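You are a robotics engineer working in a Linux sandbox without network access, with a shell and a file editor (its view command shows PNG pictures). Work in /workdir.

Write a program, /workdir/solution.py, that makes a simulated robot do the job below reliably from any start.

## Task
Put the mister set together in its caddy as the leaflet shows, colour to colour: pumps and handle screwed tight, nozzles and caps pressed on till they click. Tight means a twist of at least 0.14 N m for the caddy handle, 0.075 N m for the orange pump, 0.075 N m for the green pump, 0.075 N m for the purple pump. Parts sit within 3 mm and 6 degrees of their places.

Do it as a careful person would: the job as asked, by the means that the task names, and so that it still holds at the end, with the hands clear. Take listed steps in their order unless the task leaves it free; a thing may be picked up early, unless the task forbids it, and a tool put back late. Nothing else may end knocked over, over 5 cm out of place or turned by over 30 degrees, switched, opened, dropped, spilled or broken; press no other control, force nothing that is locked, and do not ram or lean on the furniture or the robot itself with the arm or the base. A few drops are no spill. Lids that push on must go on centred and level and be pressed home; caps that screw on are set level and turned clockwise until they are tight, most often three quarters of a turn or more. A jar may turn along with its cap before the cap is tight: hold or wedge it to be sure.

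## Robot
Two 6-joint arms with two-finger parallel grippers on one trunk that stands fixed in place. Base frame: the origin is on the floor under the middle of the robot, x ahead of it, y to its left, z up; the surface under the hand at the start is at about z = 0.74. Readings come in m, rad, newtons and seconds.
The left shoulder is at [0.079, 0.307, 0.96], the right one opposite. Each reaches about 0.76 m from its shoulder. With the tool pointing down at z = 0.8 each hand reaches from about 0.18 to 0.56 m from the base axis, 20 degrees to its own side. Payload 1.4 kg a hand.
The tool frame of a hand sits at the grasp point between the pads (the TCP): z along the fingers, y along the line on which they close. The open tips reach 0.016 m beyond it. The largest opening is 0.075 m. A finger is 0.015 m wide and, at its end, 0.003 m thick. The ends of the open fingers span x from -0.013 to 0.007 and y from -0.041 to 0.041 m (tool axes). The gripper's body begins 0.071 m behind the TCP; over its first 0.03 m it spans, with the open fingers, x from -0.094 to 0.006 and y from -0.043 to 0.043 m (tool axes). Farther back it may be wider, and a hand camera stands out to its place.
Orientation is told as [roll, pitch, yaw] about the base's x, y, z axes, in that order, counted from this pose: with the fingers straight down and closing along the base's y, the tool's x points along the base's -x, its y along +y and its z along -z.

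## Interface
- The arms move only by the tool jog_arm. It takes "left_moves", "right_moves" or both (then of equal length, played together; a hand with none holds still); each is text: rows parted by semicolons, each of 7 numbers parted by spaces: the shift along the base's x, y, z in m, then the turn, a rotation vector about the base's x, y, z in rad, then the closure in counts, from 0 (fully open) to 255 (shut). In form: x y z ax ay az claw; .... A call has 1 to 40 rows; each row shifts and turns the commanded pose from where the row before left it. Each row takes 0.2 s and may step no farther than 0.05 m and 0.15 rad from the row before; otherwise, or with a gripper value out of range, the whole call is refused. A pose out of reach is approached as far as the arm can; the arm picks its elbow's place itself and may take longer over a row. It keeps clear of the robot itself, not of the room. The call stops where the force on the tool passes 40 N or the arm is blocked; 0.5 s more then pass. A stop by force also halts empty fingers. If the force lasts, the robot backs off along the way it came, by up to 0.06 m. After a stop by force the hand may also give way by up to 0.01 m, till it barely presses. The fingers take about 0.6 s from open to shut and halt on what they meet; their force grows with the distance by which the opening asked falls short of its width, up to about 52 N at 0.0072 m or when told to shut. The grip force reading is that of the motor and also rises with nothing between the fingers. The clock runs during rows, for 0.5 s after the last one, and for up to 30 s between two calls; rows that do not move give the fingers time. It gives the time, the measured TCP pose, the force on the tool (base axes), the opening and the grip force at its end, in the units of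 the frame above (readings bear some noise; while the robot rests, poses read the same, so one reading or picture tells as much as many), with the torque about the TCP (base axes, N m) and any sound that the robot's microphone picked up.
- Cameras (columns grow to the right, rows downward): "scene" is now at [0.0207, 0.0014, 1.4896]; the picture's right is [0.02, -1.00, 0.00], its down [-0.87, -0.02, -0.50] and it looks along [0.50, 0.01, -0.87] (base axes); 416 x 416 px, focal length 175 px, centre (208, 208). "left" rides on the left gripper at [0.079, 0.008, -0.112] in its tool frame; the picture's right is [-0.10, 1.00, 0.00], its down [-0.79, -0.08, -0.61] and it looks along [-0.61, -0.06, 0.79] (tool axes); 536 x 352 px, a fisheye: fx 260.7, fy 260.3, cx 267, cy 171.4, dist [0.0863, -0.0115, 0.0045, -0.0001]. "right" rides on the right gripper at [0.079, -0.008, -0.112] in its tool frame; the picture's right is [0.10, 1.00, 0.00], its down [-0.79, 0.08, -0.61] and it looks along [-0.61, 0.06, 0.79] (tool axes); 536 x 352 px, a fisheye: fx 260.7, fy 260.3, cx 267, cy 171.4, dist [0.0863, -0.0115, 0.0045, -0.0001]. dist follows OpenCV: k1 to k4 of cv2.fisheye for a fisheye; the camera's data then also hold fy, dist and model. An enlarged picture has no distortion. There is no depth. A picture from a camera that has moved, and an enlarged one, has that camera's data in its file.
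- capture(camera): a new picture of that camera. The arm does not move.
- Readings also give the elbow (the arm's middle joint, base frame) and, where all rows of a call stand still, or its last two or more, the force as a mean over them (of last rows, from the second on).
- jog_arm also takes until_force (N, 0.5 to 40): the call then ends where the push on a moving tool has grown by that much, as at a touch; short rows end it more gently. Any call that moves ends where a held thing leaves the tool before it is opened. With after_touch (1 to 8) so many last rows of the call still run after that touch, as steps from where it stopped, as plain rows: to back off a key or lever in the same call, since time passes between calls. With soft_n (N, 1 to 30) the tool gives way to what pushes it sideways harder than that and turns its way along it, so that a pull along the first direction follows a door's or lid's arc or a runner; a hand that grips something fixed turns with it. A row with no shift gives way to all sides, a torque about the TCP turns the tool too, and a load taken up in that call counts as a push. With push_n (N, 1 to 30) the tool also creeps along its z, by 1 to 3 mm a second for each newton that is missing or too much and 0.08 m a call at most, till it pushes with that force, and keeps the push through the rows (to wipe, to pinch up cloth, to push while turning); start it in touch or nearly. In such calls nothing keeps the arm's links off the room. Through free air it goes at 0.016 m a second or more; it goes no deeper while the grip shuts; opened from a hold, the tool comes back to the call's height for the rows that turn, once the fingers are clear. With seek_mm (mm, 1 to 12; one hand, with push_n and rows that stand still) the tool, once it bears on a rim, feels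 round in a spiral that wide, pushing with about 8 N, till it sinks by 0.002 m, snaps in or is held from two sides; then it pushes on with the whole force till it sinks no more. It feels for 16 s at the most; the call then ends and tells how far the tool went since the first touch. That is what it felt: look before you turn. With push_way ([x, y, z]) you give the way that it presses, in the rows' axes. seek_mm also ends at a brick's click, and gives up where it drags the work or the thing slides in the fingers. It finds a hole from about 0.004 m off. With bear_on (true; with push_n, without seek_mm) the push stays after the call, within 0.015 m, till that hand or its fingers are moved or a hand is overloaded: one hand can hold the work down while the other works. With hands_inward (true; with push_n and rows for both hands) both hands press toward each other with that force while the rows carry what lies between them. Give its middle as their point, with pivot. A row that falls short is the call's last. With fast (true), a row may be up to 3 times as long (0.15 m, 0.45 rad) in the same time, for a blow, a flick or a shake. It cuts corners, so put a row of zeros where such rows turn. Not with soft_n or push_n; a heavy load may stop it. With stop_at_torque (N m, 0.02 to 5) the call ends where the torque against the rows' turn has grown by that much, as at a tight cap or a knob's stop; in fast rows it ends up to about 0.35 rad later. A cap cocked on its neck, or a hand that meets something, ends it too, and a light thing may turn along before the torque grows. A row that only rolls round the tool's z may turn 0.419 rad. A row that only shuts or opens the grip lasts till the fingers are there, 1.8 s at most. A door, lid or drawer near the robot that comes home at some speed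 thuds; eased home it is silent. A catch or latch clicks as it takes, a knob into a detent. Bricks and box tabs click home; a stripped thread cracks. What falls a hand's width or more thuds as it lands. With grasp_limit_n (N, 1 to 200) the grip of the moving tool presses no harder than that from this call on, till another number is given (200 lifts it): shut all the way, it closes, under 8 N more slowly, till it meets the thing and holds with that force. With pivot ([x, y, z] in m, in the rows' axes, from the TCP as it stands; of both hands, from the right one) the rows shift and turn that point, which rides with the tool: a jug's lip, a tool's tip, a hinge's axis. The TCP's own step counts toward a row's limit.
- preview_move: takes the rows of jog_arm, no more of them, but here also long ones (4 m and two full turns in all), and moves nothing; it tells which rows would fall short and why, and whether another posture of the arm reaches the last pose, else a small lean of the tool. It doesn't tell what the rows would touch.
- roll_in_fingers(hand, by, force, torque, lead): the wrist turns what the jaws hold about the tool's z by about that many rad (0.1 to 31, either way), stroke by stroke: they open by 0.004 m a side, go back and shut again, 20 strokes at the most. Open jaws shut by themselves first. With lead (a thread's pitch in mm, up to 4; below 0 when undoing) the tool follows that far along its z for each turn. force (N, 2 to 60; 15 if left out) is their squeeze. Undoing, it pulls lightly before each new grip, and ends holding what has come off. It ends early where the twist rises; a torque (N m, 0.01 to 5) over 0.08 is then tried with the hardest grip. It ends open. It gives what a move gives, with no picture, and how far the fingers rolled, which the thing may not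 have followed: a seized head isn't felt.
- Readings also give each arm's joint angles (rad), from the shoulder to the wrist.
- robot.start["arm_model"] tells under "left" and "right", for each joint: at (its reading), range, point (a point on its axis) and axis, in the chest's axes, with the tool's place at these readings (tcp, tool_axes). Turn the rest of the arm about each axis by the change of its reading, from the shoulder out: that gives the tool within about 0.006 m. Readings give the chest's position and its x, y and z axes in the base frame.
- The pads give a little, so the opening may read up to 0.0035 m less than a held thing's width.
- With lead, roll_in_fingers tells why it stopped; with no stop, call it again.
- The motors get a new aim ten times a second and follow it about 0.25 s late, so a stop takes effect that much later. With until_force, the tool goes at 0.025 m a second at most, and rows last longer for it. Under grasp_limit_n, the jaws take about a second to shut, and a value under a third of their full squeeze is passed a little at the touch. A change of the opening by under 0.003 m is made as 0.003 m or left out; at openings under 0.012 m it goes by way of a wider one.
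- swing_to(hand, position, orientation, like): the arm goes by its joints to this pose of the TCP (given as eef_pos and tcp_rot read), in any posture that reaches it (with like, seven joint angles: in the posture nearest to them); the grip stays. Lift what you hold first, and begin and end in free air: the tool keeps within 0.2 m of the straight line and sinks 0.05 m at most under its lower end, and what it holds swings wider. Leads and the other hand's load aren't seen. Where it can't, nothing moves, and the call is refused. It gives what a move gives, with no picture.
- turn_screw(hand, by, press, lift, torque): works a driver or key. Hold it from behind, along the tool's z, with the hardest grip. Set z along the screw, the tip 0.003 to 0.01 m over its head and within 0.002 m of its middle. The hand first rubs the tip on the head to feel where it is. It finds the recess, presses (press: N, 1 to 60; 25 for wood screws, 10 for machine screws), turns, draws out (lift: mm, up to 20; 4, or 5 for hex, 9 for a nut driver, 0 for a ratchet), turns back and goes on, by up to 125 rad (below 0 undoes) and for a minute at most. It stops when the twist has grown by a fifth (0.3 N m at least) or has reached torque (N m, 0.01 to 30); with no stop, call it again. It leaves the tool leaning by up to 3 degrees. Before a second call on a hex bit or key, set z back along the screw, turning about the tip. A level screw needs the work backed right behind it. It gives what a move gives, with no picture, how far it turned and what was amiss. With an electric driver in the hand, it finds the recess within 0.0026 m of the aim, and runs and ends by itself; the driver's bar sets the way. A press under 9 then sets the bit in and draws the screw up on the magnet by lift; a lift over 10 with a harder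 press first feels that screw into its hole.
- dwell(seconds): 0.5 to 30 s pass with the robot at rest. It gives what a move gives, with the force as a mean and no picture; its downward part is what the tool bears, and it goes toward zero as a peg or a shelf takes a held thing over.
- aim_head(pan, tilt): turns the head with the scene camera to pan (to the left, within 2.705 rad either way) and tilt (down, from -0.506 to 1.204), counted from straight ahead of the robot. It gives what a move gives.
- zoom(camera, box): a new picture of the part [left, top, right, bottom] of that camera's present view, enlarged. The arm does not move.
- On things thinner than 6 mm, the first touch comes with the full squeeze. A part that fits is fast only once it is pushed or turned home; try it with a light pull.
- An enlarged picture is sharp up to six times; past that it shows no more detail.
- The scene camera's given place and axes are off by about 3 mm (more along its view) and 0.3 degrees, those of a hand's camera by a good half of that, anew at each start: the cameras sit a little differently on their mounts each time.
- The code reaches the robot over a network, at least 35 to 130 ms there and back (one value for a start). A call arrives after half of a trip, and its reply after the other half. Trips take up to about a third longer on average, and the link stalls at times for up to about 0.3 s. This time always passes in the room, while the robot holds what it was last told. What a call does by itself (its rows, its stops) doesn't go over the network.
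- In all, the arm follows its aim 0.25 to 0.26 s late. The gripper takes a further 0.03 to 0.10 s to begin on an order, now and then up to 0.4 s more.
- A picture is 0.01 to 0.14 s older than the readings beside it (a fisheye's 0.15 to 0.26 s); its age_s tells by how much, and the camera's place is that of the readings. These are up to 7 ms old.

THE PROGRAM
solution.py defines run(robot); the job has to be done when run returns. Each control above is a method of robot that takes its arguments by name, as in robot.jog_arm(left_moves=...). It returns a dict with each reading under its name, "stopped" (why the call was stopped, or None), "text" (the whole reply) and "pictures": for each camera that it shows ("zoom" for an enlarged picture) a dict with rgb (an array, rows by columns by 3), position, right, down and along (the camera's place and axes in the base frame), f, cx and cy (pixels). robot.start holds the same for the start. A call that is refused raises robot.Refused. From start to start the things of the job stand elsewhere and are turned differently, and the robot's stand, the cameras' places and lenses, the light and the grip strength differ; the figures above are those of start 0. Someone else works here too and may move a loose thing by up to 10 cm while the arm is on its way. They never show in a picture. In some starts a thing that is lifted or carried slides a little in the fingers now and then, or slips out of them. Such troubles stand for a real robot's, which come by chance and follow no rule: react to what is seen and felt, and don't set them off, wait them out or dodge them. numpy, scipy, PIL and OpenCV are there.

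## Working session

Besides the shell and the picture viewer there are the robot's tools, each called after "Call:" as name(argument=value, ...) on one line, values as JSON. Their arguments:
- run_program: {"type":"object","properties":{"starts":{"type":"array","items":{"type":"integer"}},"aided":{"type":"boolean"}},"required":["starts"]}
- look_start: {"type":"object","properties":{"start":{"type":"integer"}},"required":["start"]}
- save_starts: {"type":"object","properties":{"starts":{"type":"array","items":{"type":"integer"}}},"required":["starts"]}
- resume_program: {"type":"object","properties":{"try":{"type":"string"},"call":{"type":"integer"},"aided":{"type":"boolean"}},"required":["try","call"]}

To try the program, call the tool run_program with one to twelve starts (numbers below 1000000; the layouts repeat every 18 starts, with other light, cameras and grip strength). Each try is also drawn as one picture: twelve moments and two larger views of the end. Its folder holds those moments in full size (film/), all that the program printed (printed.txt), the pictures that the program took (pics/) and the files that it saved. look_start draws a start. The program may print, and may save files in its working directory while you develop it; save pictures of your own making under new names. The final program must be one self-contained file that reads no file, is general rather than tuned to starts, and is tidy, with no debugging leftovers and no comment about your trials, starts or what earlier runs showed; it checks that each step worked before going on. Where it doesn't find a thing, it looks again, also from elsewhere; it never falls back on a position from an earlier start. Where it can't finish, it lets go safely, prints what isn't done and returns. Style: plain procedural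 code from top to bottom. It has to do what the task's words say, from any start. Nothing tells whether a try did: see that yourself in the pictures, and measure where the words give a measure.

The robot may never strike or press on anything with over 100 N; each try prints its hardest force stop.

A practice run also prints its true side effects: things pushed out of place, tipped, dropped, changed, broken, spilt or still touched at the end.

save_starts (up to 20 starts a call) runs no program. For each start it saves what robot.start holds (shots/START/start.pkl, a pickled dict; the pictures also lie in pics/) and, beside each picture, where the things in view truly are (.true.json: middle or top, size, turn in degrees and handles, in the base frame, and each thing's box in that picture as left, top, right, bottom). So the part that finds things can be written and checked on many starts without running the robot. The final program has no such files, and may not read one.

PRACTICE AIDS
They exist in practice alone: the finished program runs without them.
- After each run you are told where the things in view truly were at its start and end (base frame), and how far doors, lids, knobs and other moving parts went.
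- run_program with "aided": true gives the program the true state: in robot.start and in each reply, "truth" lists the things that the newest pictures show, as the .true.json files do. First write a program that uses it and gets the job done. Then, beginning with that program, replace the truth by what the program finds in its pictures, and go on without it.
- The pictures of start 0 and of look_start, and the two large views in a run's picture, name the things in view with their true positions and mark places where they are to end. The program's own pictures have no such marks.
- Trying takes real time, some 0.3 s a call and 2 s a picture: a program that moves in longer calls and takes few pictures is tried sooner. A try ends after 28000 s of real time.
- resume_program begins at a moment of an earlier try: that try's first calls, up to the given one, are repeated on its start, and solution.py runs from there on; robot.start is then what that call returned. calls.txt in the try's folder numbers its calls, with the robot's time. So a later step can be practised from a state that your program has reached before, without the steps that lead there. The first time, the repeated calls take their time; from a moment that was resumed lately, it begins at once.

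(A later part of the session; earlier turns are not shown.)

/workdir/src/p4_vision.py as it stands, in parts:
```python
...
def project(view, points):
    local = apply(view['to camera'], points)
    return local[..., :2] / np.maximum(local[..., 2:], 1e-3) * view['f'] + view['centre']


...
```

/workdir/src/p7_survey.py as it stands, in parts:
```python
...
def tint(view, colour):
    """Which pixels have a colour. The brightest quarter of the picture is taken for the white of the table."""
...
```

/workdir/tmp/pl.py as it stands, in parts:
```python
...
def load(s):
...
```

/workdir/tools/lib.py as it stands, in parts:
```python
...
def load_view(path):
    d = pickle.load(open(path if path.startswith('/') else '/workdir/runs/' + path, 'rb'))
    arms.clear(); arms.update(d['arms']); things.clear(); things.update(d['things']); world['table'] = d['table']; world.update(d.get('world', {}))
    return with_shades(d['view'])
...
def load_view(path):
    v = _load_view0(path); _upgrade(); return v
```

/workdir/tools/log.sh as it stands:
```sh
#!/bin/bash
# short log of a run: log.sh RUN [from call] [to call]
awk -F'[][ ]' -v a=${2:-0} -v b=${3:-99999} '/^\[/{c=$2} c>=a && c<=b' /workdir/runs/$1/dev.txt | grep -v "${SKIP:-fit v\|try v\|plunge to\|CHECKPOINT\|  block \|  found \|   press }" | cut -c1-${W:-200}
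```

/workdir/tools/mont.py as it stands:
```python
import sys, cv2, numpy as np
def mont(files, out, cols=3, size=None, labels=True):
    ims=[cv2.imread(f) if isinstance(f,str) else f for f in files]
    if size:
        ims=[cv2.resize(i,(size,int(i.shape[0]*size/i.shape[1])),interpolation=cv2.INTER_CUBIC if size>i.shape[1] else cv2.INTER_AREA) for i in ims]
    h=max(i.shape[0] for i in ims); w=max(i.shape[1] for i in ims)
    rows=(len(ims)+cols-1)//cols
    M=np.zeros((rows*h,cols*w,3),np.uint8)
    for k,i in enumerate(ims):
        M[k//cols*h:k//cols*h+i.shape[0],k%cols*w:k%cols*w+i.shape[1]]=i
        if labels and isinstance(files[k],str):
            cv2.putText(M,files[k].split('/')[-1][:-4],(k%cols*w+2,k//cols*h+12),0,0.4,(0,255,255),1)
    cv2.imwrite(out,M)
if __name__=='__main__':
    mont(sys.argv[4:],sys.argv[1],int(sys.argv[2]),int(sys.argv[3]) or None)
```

View /workdir/tmp/m.png

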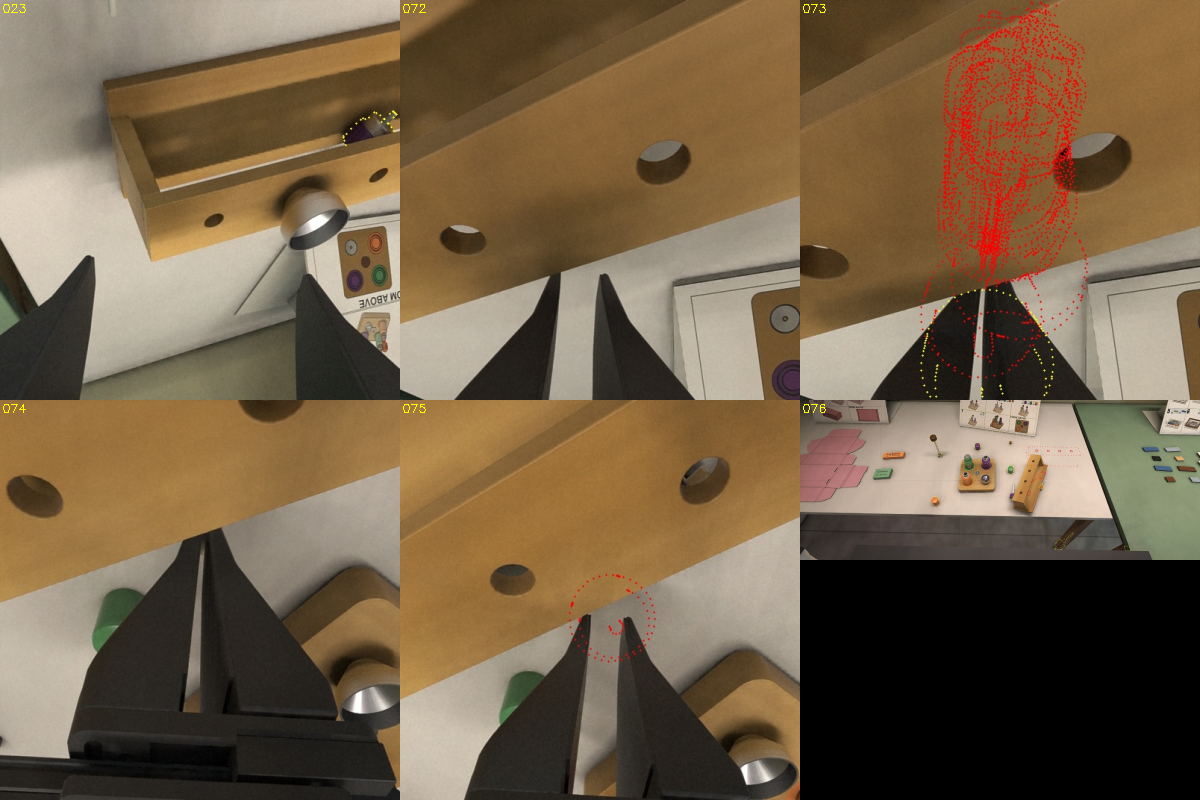

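```bash
cd /workdir && grep "TROUBLE\|ROBOT\| plan \| put:\|found .*purple pump" runs/045_start91/dev.txt | cut -c1-170 | grep -v "heard: snap" | sed -n '7,24p'; echo; grep "TROUBLE\|ROBOT\| plan \| put:\|found .*funnel\|block rack\|try.*funnel" runs/045_start101/dev.txt | cut -c1-170 | head -24; echo;  grep "TROUBLE\|ROBOT\| plan \| put:\|found .*orange nozzle" runs/045_start94/dev.txt | cut -c1-170 | grep -v "heard: snap" | grep -A3 "nozzle\|TROUBLE" | head -20
```

```text
[170 298s]  put: cost 1.2 seat [0. 0. 1.]
[188 330s]  plan green bottle left lean -40 span 36 roll 0.00 open 56 grasp 1.4 total 3.5
[200 352s]  put: cost 2.1 seat [-0. -0.  1.]
[239 416s]   found purple pump 0.89 [ 396.82 -407.73  758.67] [-0.2   0.98 -0.06]
[239 416s]  plan purple pump right lean -70 span 27 roll 0.00 open 47 grasp 1.2 total 7.0
[243 426s]  plan purple pump right lean -70 span 27 roll 0.00 open 37 grasp 11.4 total 17.2
[253 442s]  put: cost 15.3 [ 295.96 -224.85  754.45] [-0.11  0.99  0.  ]
[260 456s]   ROBOT jog_arm ['heard: thud, thud']
[263 460s] TROUBLE the purple pump is not where it was ['attempt', 'put_in', 'put_in', 'put_down', 'refit_resting']
[279 481s]  plan orange pump right lean -70 span 27 roll 0.00 open 47 grasp 0.7 total 6.5
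[289 499s]  put: cost 5.8 seat [ 0. -0.  1.]
[399 716s]  plan green pump right lean 38 span 3 roll 0.00 open 13 grasp 29.2 total 46.4
[409 734s]  put: cost 17.3 [401.6  133.13 754.45] [-0.49 -0.87  0.  ]
[419 755s]  plan green pump left lean -50 span 27 roll 0.00 open 47 grasp 1.5 total 4.7
[430 781s]  put: cost 3.3 seat [-0.  0.  1.]
[573 1070s] TROUBLE the purple pump is not to be seen ['attempt', 'put_in', 'put_in']
[620 1146s] TROUBLE the purple pump is not to be seen ['attempt', 'put_in', 'put_in']
[667 1222s] TROUBLE the purple pump is not to be seen ['attempt', 'put_in', 'put_in']

[10 8s]   block rack 0.94
[10 8s]    try v1 funnel 0.98
[10 8s]   found funnel 0.98 [ 559.46 -145.71  793.  ] [-0.  0.  1.]
[86 145s]   block rack 1.00
[86 145s]  plan funnel left lean -50 span 36 roll 0.00 open 56 grasp 3.8 total 7.2
[90 160s]    try v21 funnel 0.43
[90 160s] TROUBLE the funnel is not where it was ['attempt', 'put_in', 'put_in', 'pick', 'grasp', 'hover_at', 'refit_resting']
[102 171s]   block rack 0.91
[102 171s]    try v22 funnel 0.98
[102 171s]   found funnel 0.98 [ 555.45 -145.29  794.7 ] [-0.  0.  1.]
[102 171s]  plan funnel left lean -50 span 36 roll 0.00 open 56 grasp 3.8 total 7.2
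[106 188s]    try v23 funnel 0.71
[106 188s] TROUBLE neither hand can get the funnel to its place ['attempt', 'put_in', 'put_in', 'pick', 'grasp', 'hover_at', 'plan_pick']
[118 202s]   block rack 0.95
[118 202s]    try v24 funnel 1.00
[118 202s]   found funnel 1.00 [ 555.43 -145.29  794.71] [-0.  0.  1.]
[122 215s]  plan orange pump right lean -100 span 27 roll 0.00 open 37 grasp 7.7 total 27.6
[132 232s]  put: cost 19.8 [ 443.01 -107.89  755.14] [-0.5   0.86  0.  ]
[142 253s]  plan funnel left lean -50 span 36 roll 0.00 open 56 grasp 3.8 total 7.2
[147 271s]    try v30 funnel 0.53
[152 289s]    try v31 funnel 0.83
[152 289s]   found funnel 0.83 [ 642.9  -114.31  738.98] [ 0.89 -0.01  0.46]
[152 289s] TROUBLE neither hand can get the funnel to its place ['attempt', 'put_in', 'put_in', 'pick', 'grasp', 'hover_at', 'plan_pick']
[164 300s]   block rack 0.92

[159 292s] TROUBLE no clear way for the left arm ['attempt', 'put_in', 'put_in', 'pick', 'grasp', 'hover_at', 'travel']
[167 292s]   found orange nozzle 0.72 [455.57 -47.32 774.27] [ 0.76 -0.65 -0.  ]
[167 292s]  plan green bottle right lean -40 span 36 roll 0.00 open 56 grasp 1.4 total 3.4
[177 316s]  put: cost 2.2 seat [-0. -0.  1.]
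[194 344s]  plan orange bottle left lean -30 span 36 roll 0.00 open 56 grasp 0.8 total 2.5
--
[663 1250s]  plan purple nozzle right lean -40 span 14 roll 0.00 open 34 grasp 1.4 total 3.5
[673 1267s]  put: cost 2.0 seat [-0. -0.  1.]
[717 1329s]  plan green nozzle right lean -40 span 14 roll 0.00 open 34 grasp 1.4 total 3.5
[727 1344s]  put: cost 2.1 seat [-0.  0.  1.]
[757 1385s]   found orange nozzle 0.71 [459.73 -29.79 780.68] [ 0.  0. -1.]
[757 1385s] TROUBLE neither hand can get the orange nozzle to its place ['attempt', 'put_in', 'put_in', 'pick', 'grasp', 'hover_at', 'plan_pick']
[769 1409s] TROUBLE neither hand can get the orange nozzle to its place ['attempt', 'put_in', 'put_in', 'pick', 'grasp', 'hover_at', 'plan_pick']
[777 1409s] TROUBLE neither hand can get the orange nozzle to its place ['attempt', 'put_in', 'put_in', 'pick', 'grasp', 'hover_at', 'plan_pick']
[785 1409s] TROUBLE neither hand can get the orange nozzle to its place ['attempt', 'put_in', 'put_in', 'pick', 'grasp', 'hover_at', 'plan_pick']
[793 1409s] TROUBLE neither hand can get the orange nozzle to its place ['attempt', 'put_in', 'put_in', 'pick', 'grasp', 'hover_at', 'plan_pick']
[801 1409s] TROUBLE neither hand can get the orange nozzle to its place ['attempt', 'put_in', 'put_in', 'pick', 'grasp', 'hover_at', 'plan_pick']
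[809 1409s] TROUBLE neither hand can get the orange nozzle to its place ['attempt', 'put_in', 'put_in', 'pick', 'grasp', 'hover_at', 'plan_pick']
```

```bash
cd /workdir && R=runs/045_start101/v; S=runs/045_start91/v; SKIP="CHECKPOINT\|  block \|   press " W=130 tools/log.sh 045_start91 239 263 | grep -v "fit v.* s " | head -24; python3 - <<'EOF'
import pickle,glob
for f in sorted(glob.glob('/workdir/runs/045_start91/v/*.pkl'))[42:52]:
    d=pickle.load(open(f,'rb'))
    t=d['truth']
    print(f[-7:],d['view']['camera'],t.get('purple pump',{}).get('centre'),t.get('purple pump',{}).get('tilt'),'width %.1f'%(d['arms']['right']['width']*1000))
EOF
python3 tools/mont.py tmp/m.png 3 400 $R/021.jpg $R/023.jpg $R/030.jpg $R/031.jpg $R/022.jpg $S/001.jpg
```

```text
[239 416s]    try v47 purple pump 0.89
[239 416s]   found purple pump 0.89 [ 396.82 -407.73  758.67] [-0.2   0.98 -0.06]
[239 416s]    try v47 purple nozzle 0.97
[239 416s]   found purple nozzle 0.97 [ 389.12 -391.63  740.82] [-0.  0.  1.]
[239 416s]  plan purple pump right lean -70 span 27 roll 0.00 open 47 grasp 1.2 total 7.0
[243 426s]   fit v48 r pump 0.07 n156 [ 0.  -1.8  0. ] [-0.   0.1  0.7]
[243 426s]    try v48 purple pump 0.87
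[243 426s]  plan purple pump right lean -70 span 27 roll 0.00 open 37 grasp 11.4 total 17.2
[247 434s]   fit v49 r pump 0.86 n157 [ 0.8 -0.  -0.1] [-0.   1.4 -1.5]
[248 436s]    reach miss [-0.19  2.25 -1.01]
[249 437s]    reach miss [0.21 0.7  0.37]
[253 442s]   fit v50 r pump 0.89 n195 [-1.4 -0.  -0.6] [0.  2.8 0.2]
[253 442s]  put: cost 15.3 [ 295.96 -224.85  754.45] [-0.11  0.99  0.  ]
[256 449s]   fit v51 r pump 0.94 n196 [-0.2 -0.   0.4] [0.  0.3 0.3]
[260 456s]   ROBOT jog_arm ['heard: thud, thud']
[263 460s]   fit v52 r pump 0.34 n157 [3.6 4.2 1. ] [-0.   0.  -0.2]
[263 460s] TROUBLE the purple pump is not where it was ['attempt', 'put_in', 'put_in', 'put_down', 'refit_resting']
043.pkl left [0.388, -0.365, 0.755] 93 width 45.0
044.pkl left [0.388, -0.365, 0.755] 93 width 45.0
045.pkl left [0.388, -0.365, 0.755] 93 width 45.0
046.pkl scene [0.388, -0.365, 0.755] 93 width 45.0
047.pkl right [0.388, -0.365, 0.755] 93 width 75.0
048.pkl right [0.432, -0.417, 0.753] 90 width 47.0
049.pkl right [0.432, -0.417, 0.753] 90 width 37.0
050.pkl right [0.432, -0.417, 0.792] 90 width 26.0
051.pkl right [0.291, -0.181, 0.804] 89 width 26.0
052.pkl right [0.413, -0.256, 0.012] 87 width 36.0
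```

View /workdir/tmp/m.png

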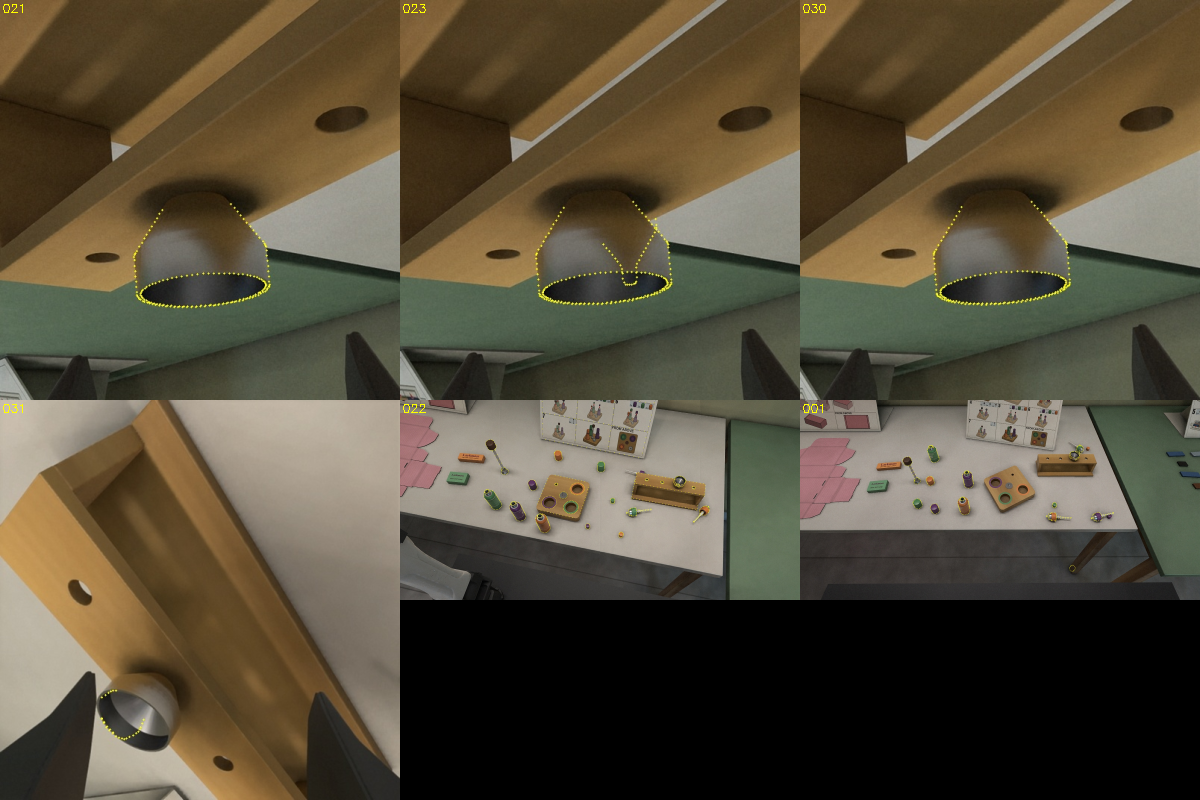

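```bash
cd /workdir && grep "orange nozzle" runs/045_start94/dev.txt | head -8 | cut -c1-120; grep "found" runs/045_start91/dev.txt | head -20 | awk '{printf "%s %s %s [%s %s %s; ", $4,$5,$6,$7,$8,$9}'; echo; cat > tmp/e2.py <<'EOF'
import sys; sys.path.insert(0,'/workdir/tools')
from lib import *
for run in sys.argv[1:]:
    W={}
    for p in sorted(glob.glob('/workdir/'+run+'/v/*.pkl')):
        v=pickle.load(open(p,'rb'))['view']
        some = v['rgb'][::4, ::4].reshape(-1, 3).astype(float)
        W.setdefault(v['camera'],[]).append(np.median(some[some.sum(1) >= np.percentile(some.sum(1), 75)], axis=0))
    for c,w in W.items():
        w=np.log(np.array(w)+4); f=np.c_[w[:,0]-w[:,1],w[:,1]-w[:,2],w.mean(1)]
        m=np.median(f[:8],0)
        print(run[-2:],c,len(w),'first8',m,'pct 5/25/75/95 of d:',*(np.percentile(f[:,k]-m[k],[5,25,75,95]) for k in range(3)))
EOF
python3 tmp/e2.py runs/045_start{101,94,102,90}; R=runs/045_start94/v; python3 - <<'EOF'
import cv2,glob,pickle
for f in sorted(glob.glob('/workdir/runs/045_start94/v/*.pkl'))[:34]:
    d=pickle.load(open(f,'rb'))
    if d['view']['camera']=='scene': print(f[-7:], d['view']['rgb'].shape, 'orange nozzle' in d['things'] and d['things']['orange nozzle']['pose'][:3,3].round(3))
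EOF
```

```text
[10 9s]    try v1 orange nozzle 0.56
[10 9s]    try v1 orange nozzle 0.56
[86 150s]    try v20 orange nozzle 0.69
[90 159s]    try v21 orange nozzle 0.33
[114 216s]    try v26 orange nozzle 0.35
[158 289s]    try v34 orange nozzle 0.59
[167 292s]    try v35 orange nozzle 0.72
[167 292s]   found orange nozzle 0.72 [455.57 -47.32 774.27] [ 0.76 -0.65 -0.  ]
funnel 0.97 [ [595.84 -294.53 793.; orange bottle 0.95 [[410.08 130.7 739.98]; green bottle 0.98 [[651.56 289.69 740.01]; purple bottle 0.97 [[520.77 126.8 739.98]; handle 0.98 [535.59 [337.56 739.97] [; orange pump 0.91 [[ 371.76 -250.73; purple pump 0.91 [[ 390.32 -405.95; orange cap 1.00 [[529.82 281.55 739.94]; green cap 1.00 [[430.5 307.07 739.95]; purple cap 1.00 [[410.02 239.28 739.94]; green nozzle 1.00 [[ 425.24 -200.46; green pump 0.81 [[ 633.81 -349.47; orange nozzle 0.75 [[ 215.62 -219.6; purple pump 0.89 [[ 396.82 -407.73; purple nozzle 0.97 [[ 389.12 -391.63; orange pump 0.85 [[ 377.92 -251.01; green pump 0.90 [[ 759.05 -322.81; 
01 scene 11 first8 [0.05 0.07 4.98] pct 5/25/75/95 of d: [-0.01 -0.    0.    0.  ] [-0.  0.  0.  0.] [-0.    0.    0.    0.02]
01 left 24 first8 [0.01 0.05 4.97] pct 5/25/75/95 of d: [-0.01  0.    0.2   0.21] [-0.01 -0.    0.23  0.24] [-0.38 -0.32 -0.    0.05]
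01 right 21 first8 [0.06 0.09 5.11] pct 5/25/75/95 of d: [-0.01 -0.01  0.    0.  ] [-0.01 -0.    0.    0.01] [-0.12 -0.08  0.01  0.02]
94 scene 16 first8 [0.02 0.04 5.29] pct 5/25/75/95 of d: [-0. -0. -0.  0.] [-0. -0. -0.  0.] [-0.    0.    0.01  0.05]
94 left 25 first8 [-0.01  0.01  5.17] pct 5/25/75/95 of d: [-0.01 -0.    0.    0.01] [-0.01 -0.01  0.    0.01] [-0.06 -0.03  0.05  0.12]
94 right 95 first8 [0.01 0.03 5.27] pct 5/25/75/95 of d: [-0.01 -0.    0.01  0.01] [-0.01 -0.    0.    0.01] [-0.14 -0.09 -0.01  0.05]
02 scene 21 first8 [0.09 0.1  5.16] pct 5/25/75/95 of d: [0. 0. 0. 0.] [-0. -0.  0.  0.] [0.   0.   0.03 0.04]
02 left 73 first8 [0.08 0.11 5.24] pct 5/25/75/95 of d: [-0.01 -0.    0.01  0.07] [-0.01 -0.    0.    0.01] [-0.22 -0.12 -0.    0.08]
02 right 62 first8 [0.05 0.09 5.18] pct 5/25/75/95 of d: [-0.01 -0.    0.    0.02] [-0.01 -0.01  0.    0.01] [-0.21 -0.08  0.05  0.12]
90 scene 9 first8 [0.04 0.08 5.19] pct 5/25/75/95 of d: [-0.  0.  0.  0.] [-0.  0.  0.  0.] [0.   0.   0.01 0.02]
90 left 61 first8 [0.03 0.09 5.11] pct 5/25/75/95 of d: [-0.01 -0.01  0.    0.  ] [-0.01 -0.    0.    0.01] [-0.09 -0.03  0.03  0.09]
90 right 93 first8 [0.01 0.08 5.14] pct 5/25/75/95 of d: [-0.01 -0.01  0.    0.01] [-0.01 -0.    0.    0.01] [-0.18 -0.07  0.02  0.08]
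001.pkl (832, 1664, 3) False
002.pkl (416, 416, 3) False
019.pkl (416, 416, 3) False
020.pkl (832, 1664, 3) False
034.pkl (832, 1664, 3) False
```

```bash
cd /workdir && grep "inspect orange pump" runs/045_start102/dev.txt | cut -c1-100 | awk '{print $1,$7,$8,$9,$10,$12,$13,$14,$15}' | tr '\n' ';'; echo; grep "inspect purple pump" runs/044_start85/dev.txt | awk '{print $1,$7,$8,$9,$10,$12,$13,$14,$15}' | tr '\n' ';'; echo; echo; for r in runs/045_start{90,92,93,97,95,104}; do grep "inspect .* pump\|DONE .* pump" $r/dev.txt | sed 's/\[ */[/g; s/  */ /g' | awk '/DONE/{printf "|\n"; next} {gsub(/\]/,"",$9); printf "%s ", $9}'; done; python3 - <<'EOF'
import cv2,pickle,numpy as np,sys
sys.path.insert(0,'/workdir/tools')
from lib import *
v=load_view('045_start94/v/020.pkl'); u=project(v,np.array([.369,-.436,.747])).astype(int); print(u)
im=v['rgb'][u[1]-30:u[1]+30,u[0]-30:u[0]+30]; t=tint(v,'orange')[u[1]-30:u[1]+30,u[0]-30:u[0]+30]
cv2.imwrite('tmp/m.png',cv2.resize(np.hstack([im[...,::-1],np.dstack([t*255]*3).astype(np.uint8)]),None,fx=5,fy=5,interpolation=0))
EOF
```

```text
[564 [-0.09 -0.06 5.41] tilt share 0.89  ;[570 [ 0.05 -0.11 7.1 tilt 0.2 share 0.80;[572 [0.28 0.02 7.46] tilt share 0.82  ;[587 [0.11 0.08 5.65] tilt share 0.73  ;[602 [-0.01 0.01 5.02] tilt share 0.79  ;[617 [0.29 0.17 3.44] tilt share 0.78  ;[632 [0.52 0.52 1.22] tilt share 0.88  ;[647 [0.56 0.06 1.3 ] 0.5 share 0.79 ;[662 [ 0.06 -0.02 1.77] 0.9 share 0.81 ;[732 [-0.05 -0.03 2. ] 0.3 share 0.81 ;[734 [0.22 0.03 1.71] tilt share 0.80  ;[749 [-0.17 0. 1.63] tilt share 0.79  ;[764 [ 0.09 -0.02 1.4 tilt 0.9 share 0.79;[779 [ 0.02 -0.08 1.57] 0.8 share 0.82 ;[794 [-0.1 -0.11 2.2 ] 1.1 share 0.82 ;[809 [0.18 0.2 2.26] tilt share 0.84  ;[824 [-0.33 0.1 0.44] tilt share 0.81  ;[839 [0.08 0.06 0.84] tilt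 share 0.73  ;[854 [-0.08 0.22 -0.01] tilt share 0.78  ;
[550 [0.1 0.15 6.77] tilt share 0.85  ;[557 [-0.1 0.05 7.21] tilt share 0.94  ;[559 [-0.01 -0.06 7.25] tilt share 0.82  ;[574 [-0.16 -0.21 5.45] tilt share 0.85  ;[589 [-0.1 -0.01 3.69] tilt share 0.90  ;[604 [-0.01 -0.15 2.22] tilt share 0.85  ;[619 [-0.03 -0.07 1.35] tilt share 0.90  ;[634 [0.01 0.04 1.31] tilt share 0.83  ;[649 [-0.07 -0.04 1.57] tilt share 0.88  ;[666 [-0.09 0.07 1.48] tilt share 0.87  ;[668 [-0.03 -0.12 1.18] tilt share 0.88  ;[683 [ 0.05 -0.01 1.47] 1.2 share 0.82 ;[698 [ 0.03 -0.13 1.3 tilt 1.1 share 0.86;[713 [ 0.03 -0.04 1.36] 1.0 share 0.86 ;[728 [ 0.04 -0.01 1.24] 1.1 share 0.89 ;[743 [ 0.02 -0.17 1.03] 1.0 share 0.85 ;

8.21 6.61 6.45 4.63 2.44 0.66 -0.16 -0.47 |
6.44 6.7 6.28 4.51 2.8 0.95 -0.26 -0.23 |
6.35 6.64 6.48 4.57 3. 1.18 0.02 -0. |
5.51 5.71 6.33 4.92 4.23 1.89 0.68 0.65 0.6 |
8.43 8.05 6.55 4.79 2.82 1.22 0.56 0.63 |
6.26 7.2 7.18 5.79 3.84 2.01 1.17 0.99 1.46 |
5.6 6.88 6.54 4.14 2.35 0.79 0.43 0.26 |
6.3 6.8 6.18 4.36 2.86 1.96 1.39 1.28 1.18 |
5.37 6.73 6.31 4.86 3.12 1.33 -0.09 0.83 |
6.27 6.51 5.76 4.22 2.28 1.05 -0.38 -0.45 |
5.7 6.06 5.9 3.5 1.52 -0.66 -0.19 0.21 |
6.25 6.19 6.17 4.45 2.82 1.01 0.09 0.24 |
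5.62 6.38 6.26 4.55 2.61 0.51 -0.35 -0.61 |
5.59 6.52 6.09 4.83 2.99 1.07 0.18 0.27 |
5.59 3.67 6.09 4.57 4.03 2.29 0.89 0.5 0.34 |
5.78 6.42 6.13 4.44 3.08 1.13 0.29 0.31 |
5.99 6.9 6.3 4.84 3.13 1.23 -0.13 -0.12 |
5.18 6.1 6.5 4.84 3.66 2.1 1.4 1.12 0.88 |
[1242  467]
```

View /workdir/tmp/m.png

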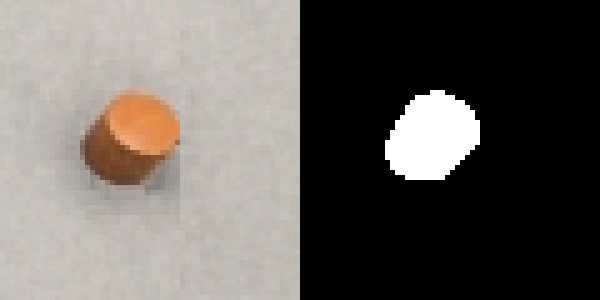

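```bash
cd /workdir && grep -n "upset" src/p*.py | cut -c1-170; grep -n "del things" src/p*.py | cut -c1-120; sed -n '/^def start_up/,/^def /p' src/p*.py | head -40; cat tools/ed.py
```

```text
src/p5_calibration.py:19:    world.update({'robot': robot, 'lens': dict(start['pictures']), 'scene fix': np.eye(4), 'table': 0.74, 'upset': False,
src/p7_survey.py:134:    for kind, height in (('rack', RACK_PLATE), ('caddy', CADDY_TOP))[:1 + world['upset']]:
src/p7_survey.py:152:    return feet[~hidden(view, feet + UP * height, others_than(name), 0.0)][:5 + 3 * world['upset']]
src/p7_survey.py:161:    for tilt in SHAPES[kind]['tilts'][:None if world['upset'] else 1 - bool(poses)]:
src/p8_handling.py:151:    poses = [at_rest(kind, spot, yaw, tilt) for spot in bare_spots(name) for tilt in SHAPES[kind]['tilts'][:1 + world['upset']]
src/p8_handling.py:225:        world['upset'] = True
src/p9_assembly.py:486:    world['upset'] = True
src/p7_survey.py:195:        del things[name]
src/p7_survey.py:261:                del things[name]
src/p7_survey.py:352:    del things[name]
src/p7_survey.py:366:        del things[name]
src/p9_assembly.py:154:        del things[name]
src/p9_assembly.py:470:        del things[name]
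def start_up(robot):
    start = robot.start
    for store in (world, arms, things):
        store.clear()
    world.update({'robot': robot, 'lens': dict(start['pictures']), 'scene fix': np.eye(4), 'table': 0.74, 'upset': False,
                  'facing': turn(UP * heading(start['pictures']['scene']['along']))})
    for hand in HANDS:
        arms[hand] = build_arm(start, hand)
        arms[hand].update(errors=USUAL_ERRORS.copy(), slack=np.zeros(6), band=FRICTION_BAND.copy(), bias=np.zeros(6),
                          claw=0, load=None, mount=inverse(read_pose(start, hand)) @ camera_pose(start['pictures'][hand]))
    take_reading(start)
    for arm in arms.values():
        arm['aim'], arm['command'] = arm['q'].copy(), chain(arm, arm['q'])[0]


def standing_at(place, height):
def sub(s, old, new):
    assert s.count(old) == 1, (s.count(old), old)
    return s.replace(old, new)
def cut(s, a, b, new):
    i = s.index(a); j = s.index(b, i + 1) if b else len(s)
    return s[:i] + new + s[j:]
import glob
class F:
    def __init__(s, n): s.p = glob.glob('/workdir/src/%s*.py' % n)[0]
    def __enter__(s): s.t = open(s.p).read(); return s
    def sub(s, a, b): s.t = sub(s.t, a, b)
    def cut(s, a, b, n): s.t = cut(s.t, a, b, n)
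    def __exit__(s, e, *a):
        if e is None: open(s.p, 'w').write(s.t)
```

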